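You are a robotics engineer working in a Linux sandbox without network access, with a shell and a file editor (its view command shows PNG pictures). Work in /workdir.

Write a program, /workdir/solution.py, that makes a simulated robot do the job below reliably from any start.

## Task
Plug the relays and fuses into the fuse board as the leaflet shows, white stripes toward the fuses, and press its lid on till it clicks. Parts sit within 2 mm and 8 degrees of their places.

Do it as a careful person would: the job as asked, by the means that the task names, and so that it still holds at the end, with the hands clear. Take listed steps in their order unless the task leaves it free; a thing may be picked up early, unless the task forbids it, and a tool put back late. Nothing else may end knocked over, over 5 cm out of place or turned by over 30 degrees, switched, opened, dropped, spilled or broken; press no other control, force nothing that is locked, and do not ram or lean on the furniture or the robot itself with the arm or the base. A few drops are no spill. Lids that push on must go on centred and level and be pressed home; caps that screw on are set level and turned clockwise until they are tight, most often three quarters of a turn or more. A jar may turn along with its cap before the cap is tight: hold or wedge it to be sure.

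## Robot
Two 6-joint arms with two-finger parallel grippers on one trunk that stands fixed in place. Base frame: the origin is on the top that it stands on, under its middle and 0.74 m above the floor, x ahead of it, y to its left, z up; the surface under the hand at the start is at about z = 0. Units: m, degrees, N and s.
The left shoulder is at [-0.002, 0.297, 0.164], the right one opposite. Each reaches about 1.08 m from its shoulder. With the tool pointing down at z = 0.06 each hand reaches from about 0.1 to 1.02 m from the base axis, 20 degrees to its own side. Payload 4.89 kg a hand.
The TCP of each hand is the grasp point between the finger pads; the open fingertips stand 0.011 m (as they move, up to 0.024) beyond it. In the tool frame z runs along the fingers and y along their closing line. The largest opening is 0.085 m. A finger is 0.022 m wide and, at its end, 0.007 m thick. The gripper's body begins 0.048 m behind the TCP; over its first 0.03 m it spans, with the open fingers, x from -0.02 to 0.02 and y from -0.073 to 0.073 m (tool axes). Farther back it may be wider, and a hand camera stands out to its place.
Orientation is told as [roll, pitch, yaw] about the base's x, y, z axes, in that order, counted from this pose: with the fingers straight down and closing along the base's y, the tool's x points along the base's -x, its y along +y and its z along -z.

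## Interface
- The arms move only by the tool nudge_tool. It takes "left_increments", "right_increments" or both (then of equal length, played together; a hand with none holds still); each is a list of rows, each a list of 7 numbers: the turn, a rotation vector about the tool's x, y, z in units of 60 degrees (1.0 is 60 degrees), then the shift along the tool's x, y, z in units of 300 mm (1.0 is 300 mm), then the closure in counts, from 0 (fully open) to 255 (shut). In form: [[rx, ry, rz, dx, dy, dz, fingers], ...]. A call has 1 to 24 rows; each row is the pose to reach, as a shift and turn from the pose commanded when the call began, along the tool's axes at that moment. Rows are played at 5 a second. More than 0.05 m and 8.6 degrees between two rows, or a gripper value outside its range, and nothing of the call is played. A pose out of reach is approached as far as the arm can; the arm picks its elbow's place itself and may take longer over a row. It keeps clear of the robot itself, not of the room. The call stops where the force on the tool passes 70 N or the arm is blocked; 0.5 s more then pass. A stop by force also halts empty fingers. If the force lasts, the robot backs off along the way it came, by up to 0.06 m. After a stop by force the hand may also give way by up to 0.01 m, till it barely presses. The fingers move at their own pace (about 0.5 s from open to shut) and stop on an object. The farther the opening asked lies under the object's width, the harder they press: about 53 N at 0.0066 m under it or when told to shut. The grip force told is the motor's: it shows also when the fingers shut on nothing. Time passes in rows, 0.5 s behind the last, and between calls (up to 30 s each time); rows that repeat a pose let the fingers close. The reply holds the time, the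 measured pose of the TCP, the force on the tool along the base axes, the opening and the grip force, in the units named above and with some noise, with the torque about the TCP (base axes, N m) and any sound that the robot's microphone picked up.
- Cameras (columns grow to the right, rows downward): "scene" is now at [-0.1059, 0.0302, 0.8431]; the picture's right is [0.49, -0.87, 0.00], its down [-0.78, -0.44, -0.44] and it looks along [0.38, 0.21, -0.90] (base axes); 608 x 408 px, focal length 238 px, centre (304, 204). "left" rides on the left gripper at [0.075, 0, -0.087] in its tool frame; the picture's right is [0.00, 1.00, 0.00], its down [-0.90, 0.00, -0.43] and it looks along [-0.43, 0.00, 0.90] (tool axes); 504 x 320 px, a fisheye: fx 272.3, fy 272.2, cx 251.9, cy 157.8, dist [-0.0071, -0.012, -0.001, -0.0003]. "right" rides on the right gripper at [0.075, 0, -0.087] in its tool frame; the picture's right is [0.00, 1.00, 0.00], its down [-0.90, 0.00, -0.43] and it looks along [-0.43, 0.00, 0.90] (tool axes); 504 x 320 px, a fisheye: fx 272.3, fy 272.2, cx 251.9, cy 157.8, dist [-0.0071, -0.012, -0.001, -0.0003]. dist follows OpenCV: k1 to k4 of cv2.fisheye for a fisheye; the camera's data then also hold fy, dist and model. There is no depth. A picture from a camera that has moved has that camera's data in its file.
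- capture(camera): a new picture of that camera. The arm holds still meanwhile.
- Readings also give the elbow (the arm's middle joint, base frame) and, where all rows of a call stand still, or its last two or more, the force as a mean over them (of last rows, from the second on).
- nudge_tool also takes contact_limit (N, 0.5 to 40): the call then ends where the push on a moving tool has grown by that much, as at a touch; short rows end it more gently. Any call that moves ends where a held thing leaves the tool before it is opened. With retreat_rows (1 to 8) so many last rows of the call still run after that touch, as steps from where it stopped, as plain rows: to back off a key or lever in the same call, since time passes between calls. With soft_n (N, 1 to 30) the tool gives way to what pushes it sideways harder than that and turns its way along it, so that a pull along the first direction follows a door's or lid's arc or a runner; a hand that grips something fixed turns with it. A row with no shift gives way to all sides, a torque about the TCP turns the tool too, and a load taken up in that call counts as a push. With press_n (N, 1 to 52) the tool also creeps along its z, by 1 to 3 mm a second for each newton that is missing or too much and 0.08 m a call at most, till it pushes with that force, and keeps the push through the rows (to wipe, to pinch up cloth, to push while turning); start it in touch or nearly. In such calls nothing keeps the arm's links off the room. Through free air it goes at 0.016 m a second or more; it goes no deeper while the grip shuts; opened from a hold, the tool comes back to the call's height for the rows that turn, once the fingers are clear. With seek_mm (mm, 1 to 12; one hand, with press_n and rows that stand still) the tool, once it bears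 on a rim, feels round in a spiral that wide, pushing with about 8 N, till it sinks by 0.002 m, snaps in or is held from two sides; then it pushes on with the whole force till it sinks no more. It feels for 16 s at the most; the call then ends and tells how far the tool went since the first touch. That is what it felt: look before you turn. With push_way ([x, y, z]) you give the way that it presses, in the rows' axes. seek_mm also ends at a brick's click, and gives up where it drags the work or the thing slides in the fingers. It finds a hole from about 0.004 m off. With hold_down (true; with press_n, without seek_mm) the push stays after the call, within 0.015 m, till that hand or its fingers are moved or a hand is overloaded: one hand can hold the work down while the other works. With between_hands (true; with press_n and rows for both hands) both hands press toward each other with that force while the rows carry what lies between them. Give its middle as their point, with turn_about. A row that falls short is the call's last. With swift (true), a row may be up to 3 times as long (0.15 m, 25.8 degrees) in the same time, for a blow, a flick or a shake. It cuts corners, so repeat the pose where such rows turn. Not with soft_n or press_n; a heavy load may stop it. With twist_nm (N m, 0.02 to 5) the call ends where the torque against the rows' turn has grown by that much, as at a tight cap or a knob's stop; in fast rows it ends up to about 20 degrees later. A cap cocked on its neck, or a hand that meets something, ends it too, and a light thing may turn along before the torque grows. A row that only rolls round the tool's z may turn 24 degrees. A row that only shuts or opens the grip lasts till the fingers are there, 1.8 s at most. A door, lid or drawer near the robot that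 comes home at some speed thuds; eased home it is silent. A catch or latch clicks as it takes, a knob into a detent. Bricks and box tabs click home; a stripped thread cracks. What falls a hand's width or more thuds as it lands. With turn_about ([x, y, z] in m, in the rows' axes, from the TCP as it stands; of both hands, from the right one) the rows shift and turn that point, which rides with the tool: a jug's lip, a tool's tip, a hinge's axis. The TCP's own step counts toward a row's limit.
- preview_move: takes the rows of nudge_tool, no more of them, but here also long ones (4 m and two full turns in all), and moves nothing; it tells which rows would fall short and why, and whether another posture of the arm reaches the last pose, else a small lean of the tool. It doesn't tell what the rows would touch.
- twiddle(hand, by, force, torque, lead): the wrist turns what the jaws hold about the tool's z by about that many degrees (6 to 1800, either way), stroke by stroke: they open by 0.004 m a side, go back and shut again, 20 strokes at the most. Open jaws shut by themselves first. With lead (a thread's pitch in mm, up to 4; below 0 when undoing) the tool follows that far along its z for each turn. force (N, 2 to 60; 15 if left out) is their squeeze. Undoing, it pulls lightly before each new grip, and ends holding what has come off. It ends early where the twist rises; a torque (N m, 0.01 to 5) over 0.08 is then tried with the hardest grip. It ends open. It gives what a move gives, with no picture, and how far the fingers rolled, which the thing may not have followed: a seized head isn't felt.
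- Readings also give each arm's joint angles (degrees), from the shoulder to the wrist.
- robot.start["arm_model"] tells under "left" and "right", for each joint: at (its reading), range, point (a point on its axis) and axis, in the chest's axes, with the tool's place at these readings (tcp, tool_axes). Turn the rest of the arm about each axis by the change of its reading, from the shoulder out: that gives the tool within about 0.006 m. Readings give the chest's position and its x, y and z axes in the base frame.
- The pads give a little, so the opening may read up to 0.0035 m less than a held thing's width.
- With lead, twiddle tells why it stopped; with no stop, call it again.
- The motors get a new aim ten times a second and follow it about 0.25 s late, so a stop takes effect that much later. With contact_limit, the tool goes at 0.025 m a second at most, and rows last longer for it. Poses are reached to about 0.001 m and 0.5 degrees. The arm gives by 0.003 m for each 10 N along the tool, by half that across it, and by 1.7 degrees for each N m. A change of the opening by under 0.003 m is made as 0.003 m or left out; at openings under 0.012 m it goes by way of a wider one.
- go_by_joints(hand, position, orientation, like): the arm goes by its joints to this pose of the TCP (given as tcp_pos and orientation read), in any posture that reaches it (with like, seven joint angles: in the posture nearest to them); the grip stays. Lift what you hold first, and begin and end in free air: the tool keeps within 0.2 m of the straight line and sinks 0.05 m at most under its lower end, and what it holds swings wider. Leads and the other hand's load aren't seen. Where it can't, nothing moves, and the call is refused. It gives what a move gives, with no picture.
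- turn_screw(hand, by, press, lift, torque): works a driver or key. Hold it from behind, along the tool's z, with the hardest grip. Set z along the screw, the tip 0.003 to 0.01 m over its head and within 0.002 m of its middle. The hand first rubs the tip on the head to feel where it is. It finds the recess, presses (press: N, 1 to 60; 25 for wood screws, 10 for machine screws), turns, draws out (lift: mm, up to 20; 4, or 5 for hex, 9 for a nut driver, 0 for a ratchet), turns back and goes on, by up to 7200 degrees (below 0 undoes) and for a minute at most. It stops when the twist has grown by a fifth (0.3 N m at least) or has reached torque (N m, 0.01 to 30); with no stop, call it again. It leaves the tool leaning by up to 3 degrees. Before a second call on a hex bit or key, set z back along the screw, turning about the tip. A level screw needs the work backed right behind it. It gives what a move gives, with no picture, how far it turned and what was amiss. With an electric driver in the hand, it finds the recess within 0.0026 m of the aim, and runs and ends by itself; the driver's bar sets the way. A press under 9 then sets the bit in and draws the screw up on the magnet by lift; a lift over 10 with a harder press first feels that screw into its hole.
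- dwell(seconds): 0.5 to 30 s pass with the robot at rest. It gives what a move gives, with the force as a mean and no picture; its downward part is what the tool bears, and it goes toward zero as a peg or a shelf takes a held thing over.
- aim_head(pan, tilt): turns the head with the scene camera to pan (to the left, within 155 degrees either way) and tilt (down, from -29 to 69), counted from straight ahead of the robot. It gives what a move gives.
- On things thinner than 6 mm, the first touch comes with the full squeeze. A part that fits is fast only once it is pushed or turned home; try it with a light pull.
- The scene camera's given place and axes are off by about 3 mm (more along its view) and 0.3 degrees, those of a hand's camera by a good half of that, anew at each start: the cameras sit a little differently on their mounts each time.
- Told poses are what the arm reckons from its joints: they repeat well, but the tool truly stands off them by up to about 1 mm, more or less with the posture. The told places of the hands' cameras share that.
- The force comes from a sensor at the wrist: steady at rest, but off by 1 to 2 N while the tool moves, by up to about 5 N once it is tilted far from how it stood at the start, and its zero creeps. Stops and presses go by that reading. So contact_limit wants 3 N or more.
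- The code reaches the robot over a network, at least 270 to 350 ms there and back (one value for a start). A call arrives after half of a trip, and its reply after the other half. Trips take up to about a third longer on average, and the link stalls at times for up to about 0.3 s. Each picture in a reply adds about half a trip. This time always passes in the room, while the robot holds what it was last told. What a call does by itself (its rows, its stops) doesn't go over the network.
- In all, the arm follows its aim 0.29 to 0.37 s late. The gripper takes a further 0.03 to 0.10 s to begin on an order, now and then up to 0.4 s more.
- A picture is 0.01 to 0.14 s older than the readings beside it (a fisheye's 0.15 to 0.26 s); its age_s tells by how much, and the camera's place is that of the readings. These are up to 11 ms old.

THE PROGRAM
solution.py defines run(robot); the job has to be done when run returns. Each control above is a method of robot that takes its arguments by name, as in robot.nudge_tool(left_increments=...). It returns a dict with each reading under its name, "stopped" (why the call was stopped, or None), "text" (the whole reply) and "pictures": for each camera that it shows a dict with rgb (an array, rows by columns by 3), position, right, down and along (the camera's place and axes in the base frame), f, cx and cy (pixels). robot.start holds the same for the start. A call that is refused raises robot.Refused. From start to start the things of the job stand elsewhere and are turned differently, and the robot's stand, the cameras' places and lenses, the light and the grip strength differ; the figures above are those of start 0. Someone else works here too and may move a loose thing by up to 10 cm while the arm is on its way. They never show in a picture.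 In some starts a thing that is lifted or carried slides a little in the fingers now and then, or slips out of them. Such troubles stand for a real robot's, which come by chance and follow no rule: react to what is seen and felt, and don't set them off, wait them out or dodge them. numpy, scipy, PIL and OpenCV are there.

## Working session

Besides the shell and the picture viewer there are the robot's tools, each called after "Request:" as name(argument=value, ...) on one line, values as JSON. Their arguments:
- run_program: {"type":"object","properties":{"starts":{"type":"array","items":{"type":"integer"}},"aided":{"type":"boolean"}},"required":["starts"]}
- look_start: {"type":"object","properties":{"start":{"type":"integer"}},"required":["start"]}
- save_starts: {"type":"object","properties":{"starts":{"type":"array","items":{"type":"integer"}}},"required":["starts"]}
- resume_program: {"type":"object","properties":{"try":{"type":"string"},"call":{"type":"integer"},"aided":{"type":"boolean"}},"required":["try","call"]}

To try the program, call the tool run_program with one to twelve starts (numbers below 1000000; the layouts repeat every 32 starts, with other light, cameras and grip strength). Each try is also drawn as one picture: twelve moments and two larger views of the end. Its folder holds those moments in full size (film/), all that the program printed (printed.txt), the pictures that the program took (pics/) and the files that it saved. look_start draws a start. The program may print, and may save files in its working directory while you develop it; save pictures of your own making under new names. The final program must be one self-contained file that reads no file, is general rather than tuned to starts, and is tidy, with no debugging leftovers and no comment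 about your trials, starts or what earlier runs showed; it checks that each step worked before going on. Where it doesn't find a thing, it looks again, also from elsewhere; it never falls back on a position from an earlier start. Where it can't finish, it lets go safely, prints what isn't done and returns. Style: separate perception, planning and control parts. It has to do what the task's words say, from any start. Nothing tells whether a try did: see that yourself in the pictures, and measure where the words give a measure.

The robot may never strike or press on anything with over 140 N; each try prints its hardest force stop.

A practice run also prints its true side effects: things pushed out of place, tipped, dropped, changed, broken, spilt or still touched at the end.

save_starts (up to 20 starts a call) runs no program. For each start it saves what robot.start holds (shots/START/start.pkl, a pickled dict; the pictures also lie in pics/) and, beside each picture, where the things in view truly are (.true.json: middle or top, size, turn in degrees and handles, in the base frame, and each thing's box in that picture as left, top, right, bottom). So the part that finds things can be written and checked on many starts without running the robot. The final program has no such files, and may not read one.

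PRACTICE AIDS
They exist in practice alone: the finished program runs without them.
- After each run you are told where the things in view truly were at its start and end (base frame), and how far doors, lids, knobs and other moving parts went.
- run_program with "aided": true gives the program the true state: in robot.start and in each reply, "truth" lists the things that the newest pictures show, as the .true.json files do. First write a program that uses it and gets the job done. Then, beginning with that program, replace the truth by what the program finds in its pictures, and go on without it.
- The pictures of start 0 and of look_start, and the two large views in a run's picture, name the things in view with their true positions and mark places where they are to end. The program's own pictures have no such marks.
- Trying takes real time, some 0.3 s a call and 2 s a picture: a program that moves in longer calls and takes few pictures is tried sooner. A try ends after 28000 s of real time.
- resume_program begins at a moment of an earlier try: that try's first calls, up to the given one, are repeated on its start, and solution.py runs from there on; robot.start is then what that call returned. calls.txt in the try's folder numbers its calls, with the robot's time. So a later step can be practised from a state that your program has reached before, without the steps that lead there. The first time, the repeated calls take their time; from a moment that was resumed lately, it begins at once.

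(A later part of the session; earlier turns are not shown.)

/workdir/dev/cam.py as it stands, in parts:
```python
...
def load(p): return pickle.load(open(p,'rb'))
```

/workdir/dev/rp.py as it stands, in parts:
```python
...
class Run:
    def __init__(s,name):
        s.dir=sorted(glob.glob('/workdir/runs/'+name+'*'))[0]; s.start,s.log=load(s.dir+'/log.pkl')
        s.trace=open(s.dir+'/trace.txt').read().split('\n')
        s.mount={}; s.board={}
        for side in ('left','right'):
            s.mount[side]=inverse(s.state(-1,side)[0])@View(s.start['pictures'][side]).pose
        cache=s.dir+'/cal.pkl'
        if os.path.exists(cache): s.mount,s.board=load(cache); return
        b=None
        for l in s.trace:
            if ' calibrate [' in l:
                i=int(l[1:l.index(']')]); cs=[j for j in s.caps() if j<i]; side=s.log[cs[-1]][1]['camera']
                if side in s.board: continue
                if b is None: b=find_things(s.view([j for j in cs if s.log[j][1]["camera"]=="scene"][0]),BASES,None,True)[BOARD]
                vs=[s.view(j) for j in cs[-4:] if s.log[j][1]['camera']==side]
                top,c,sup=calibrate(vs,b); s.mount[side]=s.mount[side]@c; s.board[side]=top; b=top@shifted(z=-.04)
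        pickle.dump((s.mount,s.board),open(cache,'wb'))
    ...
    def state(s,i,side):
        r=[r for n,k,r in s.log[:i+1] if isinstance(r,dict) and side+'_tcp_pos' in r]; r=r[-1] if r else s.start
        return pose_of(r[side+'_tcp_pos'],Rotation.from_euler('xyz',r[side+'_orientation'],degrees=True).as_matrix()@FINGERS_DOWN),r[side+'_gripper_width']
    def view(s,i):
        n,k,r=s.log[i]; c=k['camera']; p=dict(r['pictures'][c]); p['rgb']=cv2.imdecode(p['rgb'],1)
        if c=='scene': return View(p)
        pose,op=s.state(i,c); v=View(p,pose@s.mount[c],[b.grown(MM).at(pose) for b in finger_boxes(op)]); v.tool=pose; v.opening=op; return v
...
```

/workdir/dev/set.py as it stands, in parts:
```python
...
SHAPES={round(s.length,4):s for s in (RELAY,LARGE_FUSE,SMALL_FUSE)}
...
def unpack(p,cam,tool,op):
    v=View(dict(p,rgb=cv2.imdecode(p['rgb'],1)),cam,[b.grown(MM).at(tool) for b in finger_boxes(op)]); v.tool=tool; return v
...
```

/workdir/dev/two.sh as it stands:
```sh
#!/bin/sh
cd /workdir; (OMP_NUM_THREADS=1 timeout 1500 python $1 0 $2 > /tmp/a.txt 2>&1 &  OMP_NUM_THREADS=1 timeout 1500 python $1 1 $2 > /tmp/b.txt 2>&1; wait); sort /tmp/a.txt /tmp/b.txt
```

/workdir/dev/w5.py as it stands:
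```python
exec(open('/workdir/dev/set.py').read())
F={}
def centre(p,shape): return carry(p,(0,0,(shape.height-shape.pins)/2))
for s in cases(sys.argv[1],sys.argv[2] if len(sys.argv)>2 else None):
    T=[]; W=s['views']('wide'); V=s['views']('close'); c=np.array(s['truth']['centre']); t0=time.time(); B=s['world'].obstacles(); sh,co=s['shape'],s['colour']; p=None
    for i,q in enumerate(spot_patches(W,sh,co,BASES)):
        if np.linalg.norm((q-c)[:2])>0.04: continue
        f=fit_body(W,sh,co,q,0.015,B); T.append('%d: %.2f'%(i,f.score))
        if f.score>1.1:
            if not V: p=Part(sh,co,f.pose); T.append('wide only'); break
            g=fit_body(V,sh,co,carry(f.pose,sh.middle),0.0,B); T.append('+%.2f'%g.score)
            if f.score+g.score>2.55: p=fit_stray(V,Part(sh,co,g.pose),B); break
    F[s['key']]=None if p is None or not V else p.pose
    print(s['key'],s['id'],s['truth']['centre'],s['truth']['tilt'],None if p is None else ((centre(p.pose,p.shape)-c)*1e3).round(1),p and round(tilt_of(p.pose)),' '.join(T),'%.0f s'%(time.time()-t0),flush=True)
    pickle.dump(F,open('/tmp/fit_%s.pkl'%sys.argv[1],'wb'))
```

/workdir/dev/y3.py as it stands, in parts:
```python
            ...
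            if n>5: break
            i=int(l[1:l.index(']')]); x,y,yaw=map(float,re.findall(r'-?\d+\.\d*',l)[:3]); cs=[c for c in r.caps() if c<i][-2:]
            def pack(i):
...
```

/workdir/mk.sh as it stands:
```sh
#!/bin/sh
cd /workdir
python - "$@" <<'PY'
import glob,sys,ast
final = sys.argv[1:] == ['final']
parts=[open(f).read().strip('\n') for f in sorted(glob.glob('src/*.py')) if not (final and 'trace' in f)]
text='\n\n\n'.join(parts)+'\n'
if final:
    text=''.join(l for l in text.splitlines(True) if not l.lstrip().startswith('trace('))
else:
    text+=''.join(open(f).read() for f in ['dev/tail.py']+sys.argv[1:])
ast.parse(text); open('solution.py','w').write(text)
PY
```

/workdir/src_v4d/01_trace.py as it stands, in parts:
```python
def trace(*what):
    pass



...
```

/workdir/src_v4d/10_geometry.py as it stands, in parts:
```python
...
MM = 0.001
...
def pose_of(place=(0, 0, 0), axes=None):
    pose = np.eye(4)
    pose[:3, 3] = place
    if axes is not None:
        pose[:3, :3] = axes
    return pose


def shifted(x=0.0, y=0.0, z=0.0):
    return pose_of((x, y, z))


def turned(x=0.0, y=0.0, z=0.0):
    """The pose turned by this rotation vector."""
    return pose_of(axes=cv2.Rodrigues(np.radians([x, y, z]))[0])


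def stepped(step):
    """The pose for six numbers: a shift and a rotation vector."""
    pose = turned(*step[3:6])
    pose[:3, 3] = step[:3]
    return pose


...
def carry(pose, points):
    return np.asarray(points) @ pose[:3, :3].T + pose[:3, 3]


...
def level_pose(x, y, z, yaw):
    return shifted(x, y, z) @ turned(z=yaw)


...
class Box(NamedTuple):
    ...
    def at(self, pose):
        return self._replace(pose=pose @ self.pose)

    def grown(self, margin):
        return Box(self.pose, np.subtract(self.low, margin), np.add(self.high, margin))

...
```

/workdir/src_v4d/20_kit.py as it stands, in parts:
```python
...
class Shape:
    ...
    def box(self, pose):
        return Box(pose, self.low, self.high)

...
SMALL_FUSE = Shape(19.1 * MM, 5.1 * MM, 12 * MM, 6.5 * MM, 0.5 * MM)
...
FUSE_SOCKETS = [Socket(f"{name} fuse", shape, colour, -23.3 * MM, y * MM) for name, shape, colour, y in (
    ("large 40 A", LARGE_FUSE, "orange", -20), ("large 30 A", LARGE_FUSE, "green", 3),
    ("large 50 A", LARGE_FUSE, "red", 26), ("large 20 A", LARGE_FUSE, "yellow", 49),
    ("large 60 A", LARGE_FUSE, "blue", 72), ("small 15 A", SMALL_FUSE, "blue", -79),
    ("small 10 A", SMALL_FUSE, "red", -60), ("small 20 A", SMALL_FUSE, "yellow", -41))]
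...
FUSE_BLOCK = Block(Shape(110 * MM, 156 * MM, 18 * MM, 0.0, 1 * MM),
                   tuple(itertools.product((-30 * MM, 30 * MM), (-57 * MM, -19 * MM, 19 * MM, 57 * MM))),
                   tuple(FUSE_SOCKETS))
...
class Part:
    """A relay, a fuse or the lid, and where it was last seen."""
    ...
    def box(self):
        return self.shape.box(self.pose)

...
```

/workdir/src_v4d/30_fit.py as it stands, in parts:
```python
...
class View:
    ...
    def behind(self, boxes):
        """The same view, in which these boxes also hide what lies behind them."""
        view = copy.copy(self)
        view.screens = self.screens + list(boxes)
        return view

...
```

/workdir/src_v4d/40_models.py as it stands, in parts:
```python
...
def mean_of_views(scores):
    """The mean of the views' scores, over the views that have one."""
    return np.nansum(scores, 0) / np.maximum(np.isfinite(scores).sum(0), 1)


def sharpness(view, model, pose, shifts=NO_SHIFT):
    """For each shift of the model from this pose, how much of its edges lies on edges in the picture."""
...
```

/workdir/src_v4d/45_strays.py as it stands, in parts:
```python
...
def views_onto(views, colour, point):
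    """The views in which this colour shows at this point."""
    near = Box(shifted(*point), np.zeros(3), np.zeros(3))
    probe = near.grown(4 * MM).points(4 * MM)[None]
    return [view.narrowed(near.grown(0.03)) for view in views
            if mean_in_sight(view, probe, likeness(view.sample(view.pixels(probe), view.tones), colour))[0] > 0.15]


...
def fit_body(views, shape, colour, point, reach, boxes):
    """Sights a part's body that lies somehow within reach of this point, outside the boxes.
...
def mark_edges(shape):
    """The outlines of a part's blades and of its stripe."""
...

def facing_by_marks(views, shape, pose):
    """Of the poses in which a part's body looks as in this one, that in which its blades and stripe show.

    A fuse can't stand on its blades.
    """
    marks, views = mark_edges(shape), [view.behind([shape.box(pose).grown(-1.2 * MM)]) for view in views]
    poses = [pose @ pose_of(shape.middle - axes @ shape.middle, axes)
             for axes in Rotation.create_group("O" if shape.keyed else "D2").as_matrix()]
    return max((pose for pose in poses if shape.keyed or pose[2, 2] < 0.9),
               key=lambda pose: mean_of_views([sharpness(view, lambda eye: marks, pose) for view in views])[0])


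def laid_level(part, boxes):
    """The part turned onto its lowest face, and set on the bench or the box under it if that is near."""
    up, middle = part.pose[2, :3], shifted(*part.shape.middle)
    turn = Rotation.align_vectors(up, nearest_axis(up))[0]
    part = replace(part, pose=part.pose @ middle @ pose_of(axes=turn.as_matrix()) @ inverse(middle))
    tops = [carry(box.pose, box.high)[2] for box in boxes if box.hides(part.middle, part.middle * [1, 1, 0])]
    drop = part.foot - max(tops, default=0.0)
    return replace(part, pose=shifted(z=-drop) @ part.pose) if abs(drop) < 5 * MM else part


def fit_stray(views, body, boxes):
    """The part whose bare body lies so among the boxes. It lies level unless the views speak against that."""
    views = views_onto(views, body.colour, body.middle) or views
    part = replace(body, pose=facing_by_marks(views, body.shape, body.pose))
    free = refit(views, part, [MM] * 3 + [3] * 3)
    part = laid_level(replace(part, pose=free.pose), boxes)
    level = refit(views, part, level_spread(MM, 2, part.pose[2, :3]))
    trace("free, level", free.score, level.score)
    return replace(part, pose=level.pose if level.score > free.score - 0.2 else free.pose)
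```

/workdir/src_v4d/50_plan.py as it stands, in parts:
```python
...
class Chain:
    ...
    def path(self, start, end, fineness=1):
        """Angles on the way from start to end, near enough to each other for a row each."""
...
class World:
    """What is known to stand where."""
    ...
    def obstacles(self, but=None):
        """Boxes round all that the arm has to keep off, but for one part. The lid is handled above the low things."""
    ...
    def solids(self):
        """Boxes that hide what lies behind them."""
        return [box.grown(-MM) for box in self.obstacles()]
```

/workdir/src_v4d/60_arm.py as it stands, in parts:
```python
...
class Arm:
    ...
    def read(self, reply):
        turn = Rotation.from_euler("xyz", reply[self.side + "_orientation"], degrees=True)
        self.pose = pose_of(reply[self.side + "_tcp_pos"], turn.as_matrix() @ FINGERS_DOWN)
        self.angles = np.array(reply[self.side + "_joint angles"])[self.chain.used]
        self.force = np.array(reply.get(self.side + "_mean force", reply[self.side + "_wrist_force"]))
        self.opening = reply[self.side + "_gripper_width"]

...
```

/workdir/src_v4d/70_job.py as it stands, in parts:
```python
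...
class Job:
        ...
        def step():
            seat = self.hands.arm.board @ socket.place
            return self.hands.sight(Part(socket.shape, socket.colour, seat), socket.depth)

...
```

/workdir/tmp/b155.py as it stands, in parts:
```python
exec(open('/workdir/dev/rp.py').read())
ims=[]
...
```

```bash
cd /workdir; cat > dev/face0.py <<'EOF'
exec(open('/workdir/dev/rp.py').read())
import re
out=[]
for d in sorted(glob.glob('/workdir/runs/03[89]_*')+glob.glob('/workdir/runs/04[01]_*')):
    if not os.path.exists(d+'/log.pkl'): continue
    L=open(d+'/trace.txt').read().split('\n'); at=lambda l:int(l[1:l.index(']')])
    r=None; step=None
    for j,l in enumerate(L):
        if ' step the ' in l: step=l.split('step the ')[1]
        if ' free, level ' in l and 'fuse' in step:
            s=[s for s in FUSE_SOCKETS if s.name==step][0]
            if r is None: r=Run(os.path.basename(d))
            caps=[c for c in r.caps() if c<at(l)][-4:]
            name=step.split()[0]+' '+s.colour
            ts=[t for c in caps for t in r.log[c][2].get('truth',[]) if name in t['name']]
            if not ts: continue
            mid=np.array(list(map(float,re.findall(r'-?\d+\.\d*',L[j+1].split('lies')[1])[:3])))/1e3
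            views=[]
            for c in caps:
                n,k,rep=r.log[c]; cam=k['camera']; pose,op=r.state(c,cam); views.append((rep['pictures'][cam],pose@r.mount[cam],pose,op))
            out.append(dict(id=d[-12:]+':%d'%at(l),length=s.shape.length,colour=s.colour,truth=ts[-1],mid=mid,views=views))
            print(out[-1]['id'],name,ts[-1]['centre'],ts[-1]['tilt'],mid,flush=True)
pickle.dump(out,open('/workdir/tmp/face.pkl','wb'))
EOF
time python dev/face0.py; cat dev/set.py
```

```text
038_start123:337 large green [0.156, -0.246, 0.024] 71 [ 0.156 -0.253  0.026]
038_start123:371 large green [0.347, -0.28, 0.004] 90 [ 0.341 -0.281  0.004]
038_start125:310 large green [0.069, -0.237, 0.022] 90 [ 0.065 -0.242  0.022]
038_start125:348 large green [0.274, -0.214, 0.004] 90 [ 0.27  -0.21   0.004]
038_start125:408 large green [0.195, -0.214, 0.015] 90 [ 0.201 -0.21   0.015]
038_start126:241 large orange [0.173, -0.255, 0.022] 90 [ 0.175 -0.249  0.022]
038_start126:275 large orange [0.053, -0.21, 0.004] 90 [ 0.06  -0.21   0.004]
038_start127:365 small blue [0.215, -0.19, 0.021] 90 [ 0.218 -0.191  0.021]
038_start127:400 small blue [0.056, -0.211, 0.003] 90 [ 0.06  -0.21   0.003]
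038_start128:371 small yellow [0.091, -0.165, 0.027] 180 [ 0.092 -0.165  0.024]
038_start128:406 small yellow [0.266, -0.28, 0.01] 90 [ 0.27 -0.28  0.01]
038_start132:290 large blue [0.099, -0.095, 0.004] 90 [ 0.104 -0.091  0.004]
038_start132:332 large blue [0.195, -0.206, 0.004] 90 [ 0.199 -0.21   0.004]
038_start133:459 large yellow [0.204, -0.284, 0.015] 90 [ 0.2   -0.28   0.015]
039_start135:366 large yellow [0.053, -0.163, 0.022] 90 [ 0.047 -0.165  0.022]
039_start135:430 large yellow [0.078, -0.147, 0.022] 90 [ 0.073 -0.15   0.022]
039_start136:354 small blue [0.306, -0.21, 0.003] 90 [ 0.306 -0.206  0.003]
039_start136:410 small blue [0.306, -0.21, 0.003] 90 [ 0.306 -0.206  0.003]
039_start136:472 small blue [0.306, -0.21, 0.003] 90 [ 0.306 -0.206  0.003]
039_start136:525 small blue [0.306, -0.21, 0.003] 90 [ 0.306 -0.206  0.003]
039_start138:269 large green [0.268, -0.124, 0.004] 90 [ 0.263 -0.128  0.004]
039_start139:775 small red [0.155, -0.134, 0.003] 90 [ 0.155 -0.131  0.003]
039_start140:305 large orange [0.084, 0.015, 0.004] 90 [0.088 0.01  0.004]
039_start140:365 large orange [0.084, 0.015, 0.004] 90 [0.088 0.01  0.004]
039_start146:339 small blue [0.257, -0.094, 0.003] 90 [ 0.258 -0.098  0.003]
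041_start147:508 small red [0.104, -0.19, 0.021] 90 [ 0.104 -0.187  0.021]
041_start148:259 large green [0.17, -0.291, 0.022] 90 [ 0.171 -0.285  0.022]
041_start149:519 small yellow [0.145, -0.257, 0.021] 90 [ 0.147 -0.259  0.021]
041_start151:466 small blue [0.312, -0.237, 0.003] 90 [ 0.31  -0.235  0.003]
041_start151:542 small blue [0.067, -0.235, 0.003] 90 [ 0.065 -0.232  0.003]
041_start152:430 large orange [0.165, -0.234, 0.033] 90 [ 0.171 -0.233  0.033]
041_start155:306 large blue [0.166, -0.063, 0.044] 90 [ 0.169 -0.057  0.044]
041_start155:444 large blue [0.096, -0.268, 0.022] 90 [ 0.097 -0.261  0.022]
041_start155:512 large blue [0.322, -0.295, 0.004] 90 [ 0.316 -0.294  0.004]
041_start155:589 large blue [0.312, -0.291, 0.004] 90 [ 0.306 -0.29   0.004]
041_start156:493 small red [0.175, -0.142, 0.003] 90 [ 0.175 -0.139  0.003]
041_start157:607 small red [0.329, -0.125, 0.003] 90 [ 0.329 -0.122  0.003]
041_start157:675 small red [0.333, -0.13, 0.003] 90 [ 0.333 -0.127  0.003]
041_start157:743 small red [0.337, -0.136, 0.003] 90 [ 0.337 -0.133  0.003]
041_start158:476 small yellow [0.216, -0.22, 0.021] 90 [ 0.215 -0.224  0.02 ]
041_start158:544 small yellow [0.19, -0.218, 0.021] 90 [ 0.19  -0.221  0.021]
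exec(open('/workdir/dev/lib.py').read())
import time
SHAPES={round(s.length,4):s for s in (RELAY,LARGE_FUSE,SMALL_FUSE)}
KEYS={'board':BOARD,'lid':LID,'relays':RELAY_BLOCK,'fuses':FUSE_BLOCK}
def unpack(p,cam,tool,op):
    v=View(dict(p,rgb=cv2.imdecode(p['rgb'],1)),cam,[b.grown(MM).at(tool) for b in finger_boxes(op)]); v.tool=tool; return v
def cases(half=None,only=None):
    fs=sorted(glob.glob('/workdir/tmp/set/*.pkl'))
    if only: fs=[f for f in fs if re_.search(only,os.path.basename(f)[:-4]+' '+load(f)['id'])]
    for f in fs if half is None else fs[int(half)::2]:
        s=load(f); w=World(); s['key']=os.path.basename(f)[:-4]
        w.poses={KEYS.get(k,k):v for k,v in s['world']['poses'].items()}
        w.loose,w.seated=([Part(SHAPES[round(a,4)],b,c) for a,b,c in s['world'][k]] for k in ('loose','seated'))
        s['world']=w; s['shape']=SHAPES[round(s['length'],4)]
        s['views']=lambda kind,s=s: [unpack(*x).behind(s['world'].solids()) for x in s[kind]]
        yield s
import re as re_
real	0m35.077s
user	0m34.294s
sys	0m1.021s
```

```bash
cd /workdir; cat > dev/face1.py <<'EOF'
exec(open('/workdir/dev/set.py').read())
C=load('/workdir/tmp/face.pkl'); half=int(sys.argv[1]); out={}
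for s in C[half::2]:
    sh=SHAPES[round(s['length'],4)]; V=[unpack(*x) for x in s['views']]
    g=fit_body(V,sh,s['colour'],s['mid'],0.0,[])
    out[s['id']]=g.pose
pickle.dump(out,open('/workdir/tmp/face_fit%d.pkl'%half,'wb'))
EOF
time sh dev/two.sh dev/face1.py
cat > dev/face2.py <<'EOF'
exec(open('/workdir/dev/set.py').read())
C=load('/workdir/tmp/face.pkl'); F={**load('/workdir/tmp/face_fit0.pkl'),**load('/workdir/tmp/face_fit1.pkl')}
def centre(p,shape): return carry(p,(0,0,(shape.height-shape.pins)/2))
for s in C:
    sh=SHAPES[round(s['length'],4)]; pose=F[s['id']]
    if pose is None: print(s['id'],'none'); continue
    V=views_onto([unpack(*x) for x in s['views']],s['colour'],carry(pose,sh.middle))
    marks,V=mark_edges(sh),[v.behind([sh.box(pose).grown(-1.2*MM)]) for v in V]
    poses=[pose,pose@shifted(*sh.middle)@turned(x=180)@shifted(*-sh.middle)]
    poses.sort(key=lambda p:np.linalg.norm(centre(p,sh)-s['truth']['centre']))
    sc=[np.concatenate([sharpness(v,lambda eye:marks,p) for v in V]) for p in poses]
    print(s['id'],round(sh.length*1e3),s['colour'],'%.1f'%(1e3*np.linalg.norm(centre(poses[0],sh)-s['truth']['centre'])),'%.2f %.2f'%(np.nanmean(sc[0]),np.nanmean(sc[1])),sc[0].round(2),sc[1].round(2))
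EOF
python dev/face2.py 2>&1 | grep -v Warn
```

```text
038_start123:337 29 green 1.3 0.59 0.22 [0.77 0.59 0.54 0.49] [0.19 0.18 0.23 0.27]
038_start123:371 29 green 1.7 0.37 0.11 [0.36 0.39 0.41 0.32] [0.14 0.11 0.09 0.11]
038_start125:310 29 green 1.5 0.64 0.22 [0.83 0.6  0.56 0.58] [0.22 0.22 0.19 0.23]
038_start125:348 29 green 1.6 0.44 0.19 [0.41 0.41 0.53 0.43] [0.17 0.2  0.21 0.16]
038_start125:408 29 green 1.6 0.34 0.20 [0.26 0.21 0.42 0.46] [0.2  0.19 0.16 0.24]
038_start126:241 29 orange 0.7 0.71 0.25 [0.79 0.7  0.67 0.69] [0.19 0.29 0.29 0.23]
038_start126:275 29 orange 1.7 0.53 0.16 [0.66 0.43 0.54 0.49] [0.19 0.17 0.16 0.13]
038_start127:365 19 blue 2.2 0.58 0.21 [0.61 0.53 0.57 0.62] [0.23 0.17 0.25 0.21]
038_start127:400 19 blue 2.0 0.64 0.22 [0.82 0.44 0.6  0.71] [0.23 0.22 0.23 0.2 ]
038_start128:371 19 yellow 1.2 0.44 0.40 [0.48 0.4  0.41 0.48] [0.38 0.41  nan 0.4 ]
038_start128:406 19 yellow 2.0 0.34 0.24 [0.29 0.33 0.37 0.35] [0.28 0.23 0.21 0.25]
038_start132:290 29 blue 0.9 0.51 0.29 [0.74 0.54 0.4  0.38] [0.37 0.28 0.24 0.27]
038_start132:332 29 blue 1.4 0.47 0.16 [0.64 0.33 0.53 0.38] [0.18 0.15 0.14 0.15]
038_start133:459 29 yellow 1.5 0.41 0.18 [0.49 0.49 0.24 0.43] [0.19 0.16 0.18 0.18]
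039_start135:366 29 yellow 0.6 0.69 0.22 [0.87 0.65 0.61 0.64] [0.27 0.19 0.19 0.21]
039_start135:430 29 yellow 0.6 0.63 0.22 [0.65 0.61 0.64 0.63] [0.23 0.22 0.21 0.22]
039_start136:354 19 blue 0.6 0.60 0.18 [0.7  0.4  0.64 0.63] [0.16 0.2  0.17 0.21]
039_start136:410 19 blue 1.8 0.54 0.19 [0.58 0.44 0.59 0.53] [0.14 0.17 0.18 0.26]
039_start136:472 19 blue 1.9 0.58 0.20 [0.69 0.59 0.42 0.6 ] [0.22 0.18 0.19 0.21]
039_start136:525 19 blue 1.2 0.56 0.19 [0.69 0.45 0.47 0.63] [0.17 0.19 0.23 0.19]
039_start138:269 29 green 1.3 0.41 0.13 [0.47 0.47 0.4  0.32] [0.17 0.14 0.13 0.09]
039_start139:775 19 red 2.4 0.52 0.27 [0.7  0.42 0.41 0.53] [0.28 0.22 0.25 0.32]
039_start140:305 29 orange 3.2 0.28 0.17 [0.25 0.32] [0.15 0.19]
039_start140:365 29 orange 0.2 0.60 0.28 [0.85 0.4  0.55] [0.16 0.48 0.19]
039_start146:339 19 blue 2.4 0.44 0.19 [0.57 0.44 0.42 0.32] [0.2  0.19 0.18 0.18]
041_start147:508 19 red 1.5 0.68 0.29 [0.8  0.68 0.64 0.58] [0.34 0.26 0.25 0.31]
041_start148:259 29 green 0.5 0.60 0.25 [0.54 0.53 0.64 0.7 ] [0.25 0.22 0.26 0.29]
041_start149:519 19 yellow 2.1 0.55 0.15 [0.54 0.46 0.57 0.63] [0.17 0.15 0.15 0.15]
041_start151:466 19 blue 0.9 0.54 0.20 [0.51 0.5  0.65 0.49] [0.17 0.18 0.22 0.23]
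041_start151:542 19 blue 1.9 0.51 0.20 [0.43 0.52 0.55 0.53] [0.22 0.15 0.18 0.25]
041_start152:430 29 orange 1.1 0.54 0.36 [0.68 0.41 0.52 0.56] [0.28 0.39 0.31 0.48]
041_start155:306 29 blue 1.4 0.71 0.17 [0.84 0.67 0.66 0.66] [0.17 0.18 0.18 0.15]
041_start155:444 29 blue 0.4 0.70 0.31 [0.69 0.68 0.7  0.73] [0.34 0.34 0.32 0.24]
041_start155:512 29 blue 0.4 0.48 0.16 [0.56 0.49 0.43 0.44] [0.18 0.17 0.13 0.14]
041_start155:589 29 blue 0.4 0.46 0.14 [0.47 0.5  0.45 0.42] [0.14 0.13 0.15 0.13]
041_start156:493 19 red 1.3 0.53 0.16 [0.66 0.48 0.44 0.53] [0.16 0.14 0.17 0.16]
041_start157:607 19 red 0.9 0.50 0.18 [0.45 0.51 0.48 0.57] [0.16 0.2  0.22 0.15]
041_start157:675 19 red 0.4 0.51 0.15 [0.48 0.49 0.63 0.46] [0.14 0.17 0.13 0.17]
041_start157:743 19 red 1.2 0.56 0.17 [0.79 0.44 0.43 0.59] [0.22 0.15 0.16 0.14]
041_start158:476 19 yellow 1.3 0.65 0.21 [0.63 0.64 0.64 0.69] [0.2  0.17 0.25 0.22]
041_start158:544 19 yellow 2.5 0.56 0.19 [0.61 0.59 0.48 0.54] [0.16 0.15 0.2  0.24]
real	1m18.330s
user	2m30.426s
sys	0m0.156s
```

```bash
cd /workdir; cat > tmp/c158.py <<'EOF'
exec(open('/workdir/dev/set.py').read())
C=[s for s in load('/workdir/tmp/face.pkl') if '158:544' in s['id']][0]
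sh=SMALL_FUSE; w=World(); w.poses[FUSE_BLOCK]=level_pose(.196,-.28233,0,-6.704)
V=[unpack(*x).behind(w.solids()) for x in C['views']]
for q in ([0.19,-0.22,0.023],[0.19,-0.222,0.02],C['mid']):
    g=fit_body(V,sh,'yellow',np.array(q),0.0,w.obstacles()); print(g.score,g.pose[2,:3],carry(g.pose,sh.middle))
    pose=g.pose; marks=mark_edges(sh); U=[v.behind([sh.box(pose).grown(-1.2*MM)]) for v in V]
    for p in [pose,pose@shifted(*sh.middle)@turned(x=180)@shifted(*-sh.middle)]:
        print('  ',p[:3,2],np.concatenate([sharpness(v,lambda eye:marks,p) for v in U]))
    p=fit_stray(V,Part(sh,'yellow',pose),w.obstacles()); print(p.pose[:3,2])
EOF
python tmp/c158.py; sed -n 1,110p src/30_fit.py
```

```text
1.6132338421939176 [-0.059  0.975  0.215] [ 0.189 -0.221  0.02 ]
   [-0.077 -0.973  0.215] [0.665 0.591 0.524 0.642]
   [ 0.077  0.973 -0.215] [0.163 0.147 0.203 0.242]
[-0.078 -0.997 -0.   ]
1.6084206648459278 [ 0.034 -0.939  0.342] [ 0.19  -0.222  0.018]
   [-0.076 -0.937  0.342] [nan nan nan nan]
   [ 0.076  0.937 -0.342] [0.159 0.13  0.193 0.225]
[ 0.074  0.997 -0.   ]
1.5740316712988038 [-0.05   0.995  0.09 ] [ 0.189 -0.221  0.02 ]
   [-0.06  -0.994  0.09 ] [0.644 0.57  0.554 0.702]
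   [ 0.06   0.994 -0.09 ] [0.17  0.163 0.221 0.238]
[-0.062 -0.998 -0.   ]
# ----------------------------------------------------------------------------
# Perception: pictures, and fitting the edges of a model to them
# ----------------------------------------------------------------------------

WORK_AREA = Box(np.eye(4), np.array([-0.06, -0.42, 0]), np.array([0.56, 0.42, 0]))


class View:
    """One picture, with its camera's lens and pose."""

    def __init__(self, picture, pose=None, screens=()):
        self.rgb = picture["rgb"].astype(np.float32)
        axes = Rotation.from_matrix(np.column_stack([picture["right"], picture["down"], picture["along"]]))
        self.pose = pose_of(picture["position"], axes.as_matrix()) if pose is None else pose
        self.focal = np.array([picture["f"], picture.get("fy", picture["f"])])
        self.centre = np.array([picture["cx"], picture["cy"]])
        self.bend = np.r_[picture["dist"][::-1], 1.0] if picture.get("model") == "fisheye" else None
        self.screens = list(screens)
        self.tones = self.balanced()

    def balanced(self):
        """The picture's colours as shares of the bench's, which is the palest large thing in the work area."""
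        image = cv2.GaussianBlur(self.rgb, (0, 0), 0.7) + 2
        pixels = grid_of((4, 4), np.subtract(image.shape[1::-1], 5), 4)
        points = self.on_level(pixels, 0.0)
        bench = self.in_sight(points) & (WORK_AREA.distance(points) < MM)
        colours = self.sample(pixels[bench if bench.sum() > 200 else slice(None)][None], image)[0]
        darkest = colours.min(1)
        return image / np.median(colours[darkest >= np.median(darkest)], 0)

    def lens(self, points):
        """Pixels of points that are given in the camera's axes."""
        if self.bend is None:
            return self.centre + self.focal * points[..., :2] / np.maximum(points[..., 2:], 1e-6)
        radius = np.maximum(np.linalg.norm(points[..., :2], axis=-1, keepdims=True), 1e-9)
        angle = np.arctan2(radius, points[..., 2:])
        return self.centre + self.focal * points[..., :2] * angle * np.polyval(self.bend, angle ** 2) / radius

    def pixels(self, points):
        return self.lens(carry(inverse(self.pose), points))

    def rays(self, pixels):
        flat = (np.asarray(pixels, float) - self.centre) / self.focal
        depth = np.ones_like(flat[..., :1])
        if self.bend is not None:
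            bent = np.maximum(np.linalg.norm(flat, axis=-1, keepdims=True), 1e-9)
            angle = bent
            for _ in range(6):
                angle = bent / np.polyval(self.bend, angle ** 2)
            flat, depth = flat * np.sin(angle) / bent, np.cos(angle)
        return unit(np.concatenate([flat, depth], -1)) @ self.pose[:3, :3].T

    def on_level(self, pixels, height):
        """Where the rays of these pixels meet the level plane at this height."""
        rays, eye = self.rays(pixels), self.pose[:3, 3]
        return eye + rays * (height - eye[2]) / np.minimum(rays[..., 2:], -1e-3)

    def inside(self, pixels, margin=2):
        size = np.array(self.rgb.shape[1::-1])
        return np.all((pixels >= margin) & (pixels <= size - 1 - margin), axis=-1)

    def sample(self, pixels, image=None):
        image = self.rgb if image is None else image
        maps = pixels.reshape(len(pixels), -1, 2).astype(np.float32)
        values = cv2.remap(image, maps, None, cv2.INTER_CUBIC, borderMode=cv2.BORDER_REPLICATE)
        return values.reshape(pixels.shape[:-1] + image.shape[2:])

    def in_sight(self, points):
        """Which points lie in the picture and behind none of its screens."""
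        free = self.inside(self.pixels(points))
        for box in self.screens:
            free &= ~box.hides(self.pose[:3, 3], points)
        return free

    def window(self, size):
        """A square of as many pixels as this length covers on the bench below the camera."""
        return np.ones((2 * round(size * self.focal[0] / self.pose[2, 3] / 2) + 1,) * 2)

    def behind(self, boxes):
        """The same view, in which these boxes also hide what lies behind them."""
        view = copy.copy(self)
        view.screens = self.screens + list(boxes)
        return view

    def unlettered(self):
        """The same view, with white lettering and stripes taken out of its tones."""
        view = copy.copy(self)
        view.tones = cv2.morphologyEx(self.tones, cv2.MORPH_OPEN, self.window(0.011))
        return view

    def narrowed(self, box):
        """The same view, with only those screens that hide something in this box."""
        view, points = copy.copy(self), box.points(0.006)
        view.screens = [screen for screen in self.screens if screen.hides(self.pose[:3, 3], points).any()]
        return view


@dataclass
class Edges:
    """Points along a model's edges. Brightness, where known, rises along `brighter`."""
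    point: np.ndarray
    along: np.ndarray
    brighter: np.ndarray

    def __add__(self, other):
        return Edges(*(np.vstack(pair) for pair in zip(vars(self).values(), vars(other).values())))

    def where(self, keep):
        return Edges(self.point[keep], self.along[keep], self.brighter[keep])
```

```bash
cd /workdir; python - <<'EOF'
import re
p='src/45_strays.py'; s=open(p).read()
old=s[s.index('def facing_by_marks'):s.index('def laid_level')]
new='''def marks_shown(views, part):
    """How well the part's blades and stripe show."""
    marks, body = mark_edges(part.shape), part.box().grown(-1.2 * MM)
    return mean_of_views([sharpness(view.behind([body]), lambda eye: marks, part.pose) for view in views])[0]


def facings(part):
    """The ways in which a part may lie with its body as it is. A fuse can't stand on its blades."""
    shape = part.shape
    poses = [part.pose @ pose_of(shape.middle - axes @ shape.middle, axes)
             for axes in Rotation.create_group("O" if shape.keyed else "D2").as_matrix()]
    return [replace(part, pose=pose) for pose in poses if shape.keyed or pose[2, 2] < 0.9]


'''
s=s.replace(old,new)
s=s.replace('''    part = replace(body, pose=facing_by_marks(views, body.shape, body.pose))
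''','''    part = max(facings(body), key=lambda way: max(marks_shown(views, way), marks_shown(views, laid_level(way, boxes))))
''')
open(p,'w').write(s)
EOF
python tmp/c158.py; cp tmp/fits_all.pkl tmp/fits_all_old.pkl; time python dev/mkset.py 041 2>&1 | tail -30
```

```text
1.6132338421939176 [-0.059  0.975  0.215] [ 0.189 -0.221  0.02 ]
   [-0.077 -0.973  0.215] [0.665 0.591 0.524 0.642]
   [ 0.077  0.973 -0.215] [0.163 0.147 0.203 0.242]
[-0.078 -0.997 -0.   ]
1.6084206648459278 [ 0.034 -0.939  0.342] [ 0.19  -0.222  0.018]
   [-0.076 -0.937  0.342] [nan nan nan nan]
   [ 0.076  0.937 -0.342] [0.159 0.13  0.193 0.225]
[-0.074 -0.997 -0.   ]
1.5740316712988038 [-0.05   0.995  0.09 ] [ 0.189 -0.221  0.02 ]
   [-0.06  -0.994  0.09 ] [0.644 0.57  0.554 0.702]
   [ 0.06   0.994 -0.09 ] [0.17  0.163 0.221 0.238]
[-0.062 -0.998 -0.   ]
0 147 green relay [0.1, 0.111, 0.014] 90 6 4 1 2 True
1 147 small red fuse [0.104, -0.19, 0.021] 90 6 4 1 10 True
2 148 large green fuse [0.17, -0.291, 0.022] 90 6 4 6 5 True
3 149 black relay [0.145, 0.174, 0.019] 180 6 4 3 0 True
4 149 small yellow fuse [0.145, -0.257, 0.021] 90 6 4 0 11 True
5 150 black relay [0.142, 0.062, 0.025] 22 6 0 3 0 True
6 150 large red fuse [0.487, 0.525, -0.736] 90 6 0 5 5 True
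7 151 green relay [0.17, 0.186, 0.014] 90 6 4 1 2 True
8 151 small blue fuse [0.312, -0.237, 0.003] 90 6 4 2 9 True
9 152 green relay [0.153, 0.2, 0.014] 90 6 4 1 2 True
10 152 large orange fuse [0.165, -0.234, 0.033] 90 6 4 7 4 True
11 153 black relay [-0.013, 0.186, 0.019] 180 6 4 0 3 True
12 154 green relay [0.13, 0.136, 0.014] 90 6 4 1 2 True
13 154 small red fuse [0.082, -0.336, 0.01] 90 6 0 1 10 True
14 155 large blue fuse [0.166, -0.063, 0.044] 90 6 4 3 8 True
15 156 black relay [0.189, 0.122, 0.018] 97 6 4 0 3 True
16 156 small red fuse [0.175, -0.142, 0.003] 90 6 4 1 10 True
17 157 green relay [0.072, -0.048, 0.019] 180 6 4 1 2 True
18 157 small red fuse [0.329, -0.125, 0.003] 90 6 4 1 9 True
19 158 black relay [-0.011, 0.19, 0.014] 90 6 4 0 3 True
20 158 small yellow fuse [0.216, -0.22, 0.021] 90 6 4 0 11 True
real	1m18.936s
user	1m18.138s
sys	0m1.872s
```

```bash
cd /workdir; awk 'length>120{print FILENAME": "FNR}' src/*.py; cp /tmp/a.txt /tmp/a_old.txt; (time sh dev/two.sh dev/w5.py) > tmp/w5_new.txt 2>&1
```

```text
src/70_job.py: 95
src/70_job.py: 151
Still running in the background as job /tmp/bash_jobs.1000/a518d4964bb1 (pid 5353).
```

```bash
cd /workdir; python - <<'EOF'
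import re,pickle,numpy as np
n=0;bad=[]
for l in open('tmp/w5_new.txt'):
    m=re.match(r'(\S+) (.*?) \[(.*?)\] (\d+) (None|\[.*?\]) (\S+) (.*)',l)
    if not m: continue
    n+=1
    if m[5]=='None': bad.append(l); continue
    e=np.linalg.norm(np.array(m[5][1:-1].split(),float))
    if e>3.5 or abs(float(m[6])-float(m[4]))>12: bad.append(l)
print(n,len(bad)); print(''.join(l[:170].rstrip()+'\n' for l in bad))
new={**pickle.load(open('/tmp/fit_0.pkl','rb')),**pickle.load(open('/tmp/fit_1.pkl','rb'))}; old=pickle.load(open('tmp/fits_all_old.pkl','rb'))
for k in old:
    if k in new and old[k] is not None and new[k] is not None and np.abs(old[k][:3,2]-new[k][:3,2]).max()>0.15: print('changed',k,old[k][:3,2].round(2),new[k][:3,2].round(2))
pickle.dump(new,open('tmp/fits_all.pkl','wb'))
EOF
cat dev/w6.py; grep -v "sweep\|box " runs/041_start147/trace.txt | tail -32 | cut -c1-150 | head -16
```

```text
104 12
37_12 121:grey relay [0.144, 0.217, 0.019] 0 None None 0: 0.80 4: 0.83 19 s
38_02 124:black relay [0.059, 0.036, 0.014] 90 [-5.2  9.9 -1. ] 88 5: 1.47 wide only 8 s
39_10 141:grey relay [0.116, 0.288, 0.014] 90 None None 0: 1.25 +1.17 2: 1.25 +1.17 8: 0.81 33 s
39_13 144:large orange fuse [0.031, -0.06, 0.004] 90 [ 7.9 10.  -0.9] 90 0: 1.64 wide only 7 s
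41_05 150:black relay [0.142, 0.062, 0.025] 22 None None 0: 0.95 3: 0.84 5: 0.00 25 s
41_06 150:large red fuse [0.487, 0.525, -0.736] 90 None None  2 s
41_13 154:small red fuse [0.082, -0.336, 0.01] 90 None None  3 s
41_20 158:small yellow fuse [0.216, -0.22, 0.021] 90 [-0.5 -0.4 -1.3] 77 0: 1.58 +1.67 12 s
a28 116:grey relay [0.08, 0.207, 0.033] 25 None None 0: 1.53 +0.99 5: 1.36 +1.08 6: 0.00 44 s
a38 117:black relay [0.076, 0.027, 0.014] 90 None None 1: 0.00 8: 0.00 14 s
a39 118:black relay [0.052, 0.047, 0.014] 90 None None 0: 1.56 +0.00 12 s
a43 118:large blue fuse [0.137, -0.046, 0.044] 90 None None 0: 0.00 4: 1.86 +0.00 15 s

exec(open('/workdir/dev/set.py').read())
F=load('/workdir/tmp/fits_all.pkl')
class Fake:
    def __init__(s,start): s.start=start
def trace(*w):
    if w[0]=='transfer': T.append('%s up %s tilt %.0f'%(w[1].round(),w[2].round(1),w[3]))
for s in cases(sys.argv[1],sys.argv[2] if len(sys.argv)>2 else None):
    if F.get(s['key']) is None: continue
    t0=time.time(); T=[]; h=Hands(Fake(s['start']),s['world']); part=Part(s['shape'],s['colour'],F[s['key']])
    if part.stands or s['origin'] is None: print(s['key'],s['id'],'stands' if part.stands else 'no origin'); continue
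    calls=[0]
    def reaches(self,poses): calls[0]+=1; return True
    Arm.reaches=reaches
    h.take=lambda part,hold,play,path: T.append('pick %.0f%s'%(tilt_of(part.pose@hold@pose_of(axes=FINGERS_DOWN)),'xyz'[np.abs(hold[:3,1]).argmax()]))
    h.set_down=lambda pose: Part(part.shape,part.colour,pose)
    for side in (('right','left') if s['shape'].keyed else ('left','right')):
        h.arm=h.arms[side]; h.arm.aim=h.arm.chain.links(READY)[0]; h.arm.opening=0.085
        try:
            for _ in range(4):
                if not part.stands: part=h.right(part,None if s['shape'].keyed else np.array(s['origin']))
            break
        except OutOfReach: T.append(side+' NO')
    print(s['key'],s['id'],s['truth']['centre'],s['truth']['tilt'],T,calls,'%.0f s'%(time.time()-t0),flush=True)
[445] hold red 8.001 -89.666
[448] measure red [ 0.14 -0.75 -0.   -0.   -0.   -0.24] 0.816 0.809
[449] settle [ 0.27 -0.07  0.05]
[453] INJECT drop red 0.0191 0.602 5 [ 0.11 -0.18  0.13]
[453] TROUBLE injected
[467] measure red [-0.51 -0.43  1.86 -0.   -0.    0.14] 0.368 0.190
[474] locate [  56.73 -239.16] 0.323 0.894
[474] scores [0.   0.   0.   0.   0.01 0.99 0.   0.09]
[474] parts [('yellow', 19, 0)]
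[495] patch [ 105. -185.   23.] 1.731
[508] stray 1.677
[508] free, level 1.657 1.557
[508] lies [ 104.39 -186.88   20.55] [-0.  1. -0.]
[1324] TROUBLE the arm can't get a grip on it where it fell
Traceback (most recent call last):
  File "solution.py", line 1933, in run
```

```bash
cd /workdir; cat > tmp/a147.py <<'EOF'
exec(open('/workdir/dev/rp.py').read())
from collections import Counter
import re
for name,lo,hi in (('041_start147',508,1324),('041_start157',0,2000)):
    r=Run(name)
    c=Counter(); ends=Counter()
    for i in range(lo,min(hi,len(r.log))):
        n,k,rep=r.log[i]
        if n=='preview_move':
            t=rep if isinstance(rep,str) else rep['text']
            m=re.search(r'would meet [^;]*|every row|out of reach|joint[^;]*',t); t=m[0] if m else t[:80]
            side=list(k)[0].split('_')[0]; row=np.array(list(k.values())[0][-1])
            p=r.state(i,side)[0]@stepped(np.r_[row[3:6]*.3,row[:3]*60])
            c[(side,t,tuple((p[:2,3]/0.04).round()*0.04))]+=1
    for k,v in c.most_common(12): print(v,k[0],k[1],np.round(k[2],2))
    print()
EOF
python tmp/a147.py; grep -v "sweep\|box " runs/041_start157/trace.txt | grep "TROUBLE\|lies\|transfer\|step" | head -40; cat dev/mke2e.sh; cat dev/e2e.py 2>/dev/null
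```

```text
624 right would meet the robot's body [ 0.04 -0.28]
32 right would meet the robot's body [ 0.2  -0.28]
28 right every row [0.24 0.16]
24 right every row [0.2  0.16]
16 right every row [ 0.28 -0.2 ]
16 right every row [ 0.2 -0.2]
16 right every row [ 0.2  -0.28]
16 right every row [0.24 0.12]
8 right every row [ 0.2  -0.24]
8 right every row [0.24 0.28]
8 right every row [0.2  0.12]
8 right every row [ 0.28 -0.28]

48 left every row [ 0.28 -0.04]
21 right every row [0.28 0.04]
14 right every row [0.08 0.16]
10 left every row [0.2 0. ]
9 left every row [ 0.08 -0.08]
9 left every row [ 0.16 -0.08]
9 left every row [ 0.32 -0.12]
8 left every row [ 0.2  -0.04]
8 left every row [ 0.04 -0.2 ]
8 left would meet the robot's body [ 0.   -0.12]
7 left every row [ 0.08 -0.04]
7 left every row [ 0.16 -0.  ]

[0] step the job
[6] step looking over the bench
[8] step the START relay
[48] step the FAN relay
[67] step the PUMP relay
[76] TROUBLE injected
[150] lies [ 71.   -47.55  13.  ] [ 0.  0. -1.]
[155] TROUBLE the arm can't get a grip on it where it fell
[218] lies [ 71.51 -48.3   13.  ] [-0. -0. -1.]
[226] TROUBLE the arm can't get a grip on it where it fell
[289] lies [ 71.77 -47.98  13.  ] [-0. -0. -1.]
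[297] TROUBLE the arm can't get a grip on it where it fell
[366] lies [ 71.57 -48.16  13.  ] [ 0. -0. -1.]
[374] TROUBLE the arm can't get a grip on it where it fell
[374] step the HORN relay
[406] step looking over the bench
[411] step the large 40 A fuse
[442] step the large 30 A fuse
[461] step the large 50 A fuse
[486] step the large 20 A fuse
[504] step the large 60 A fuse
[522] step the small 15 A fuse
[540] step the small 10 A fuse
[550] TROUBLE injected
[607] lies [ 328.91 -122.48    2.55] [ 0.  1. -0.]
[611] transfer [ 195.76 -214.24    9.55] [1. 0. 0.] 60.000
[618] TROUBLE the fingers did not close on it
[675] lies [ 332.53 -127.02    2.55] [ 0. -1. -0.]
[679] transfer [247.47 229.51  53.55] [-1.  0.  0.] 60.000
[687] TROUBLE the fingers did not close on it
[743] lies [ 337.22 -133.02    2.55] [ 0.  1. -0.]
[747] transfer [ 195.76 -214.24    9.55] [1. 0. 0.] 60.000
[764] lies [ 200.   -210.      9.55] [1. 0. 0.]
[766] transfer [  26.23 -235.97   18.01] [-0. -0.  1.] 45.001
[785] lies [  26.23 -235.97   24.01] [-0. -0.  1.]
[803] step the small 20 A fuse
    step(*arguments)
#!/bin/sh
cd /workdir; sed "s/__CHANCE__/$1/" dev/e2e.py > tmp/e2e_now.py; ./mk.sh tmp/e2e_now.py

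# ---- injected drops (development only)
_RNG = np.random.default_rng()
_CUR = {}
_RELAYS, _FUSES = __CHANCE__
def inject_drop(self, goal, share):
    arm = self.arm
    path = self.route(goal, arm.opening, but=arm.load)
    k = min(int(share * (len(path) - 2)), 19)
    path = path[:k + 3]
    rows = arm.rows(path + path[-1:] * 2)
    arm.closure = float(255 * (1 - (arm.opening + 0.012) / WIDE_OPEN))
    for row in rows[arm.side + '_increments'][k:]: row[6] = arm.closure
    arm.read(arm.robot.nudge_tool(**rows)); arm.aim = path[-1]
    trace('INJECT drop', arm.load.colour, arm.load.shape.length, share, k, path[k][:3, 3])
_travel = Hands.travel
def travel(self, goal):
    if self.arm.load is None or not _CUR.get('drop'):
        return _travel(self, goal)
    _CUR['drop'] = False
    inject_drop(self, goal, _RNG.uniform(0.15, 0.95))
    raise Trouble('injected')
Hands.travel = travel
_fill = Job.fill
_DROPS = [RELAY_SOCKETS[i] for i in _RNG.choice(4, _RELAYS, replace=False)] + [FUSE_SOCKETS[i] for i in _RNG.choice(8, _FUSES, replace=False)]
def fill(self, socket):
    if len(_LOG) > 800:
        raise SystemError('enough')
    if not self.retries:
        _CUR['drop'] = socket in _DROPS
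    _fill(self, socket)
    trace('SEATED', socket.name, self.retries)
Job.fill = fill
```

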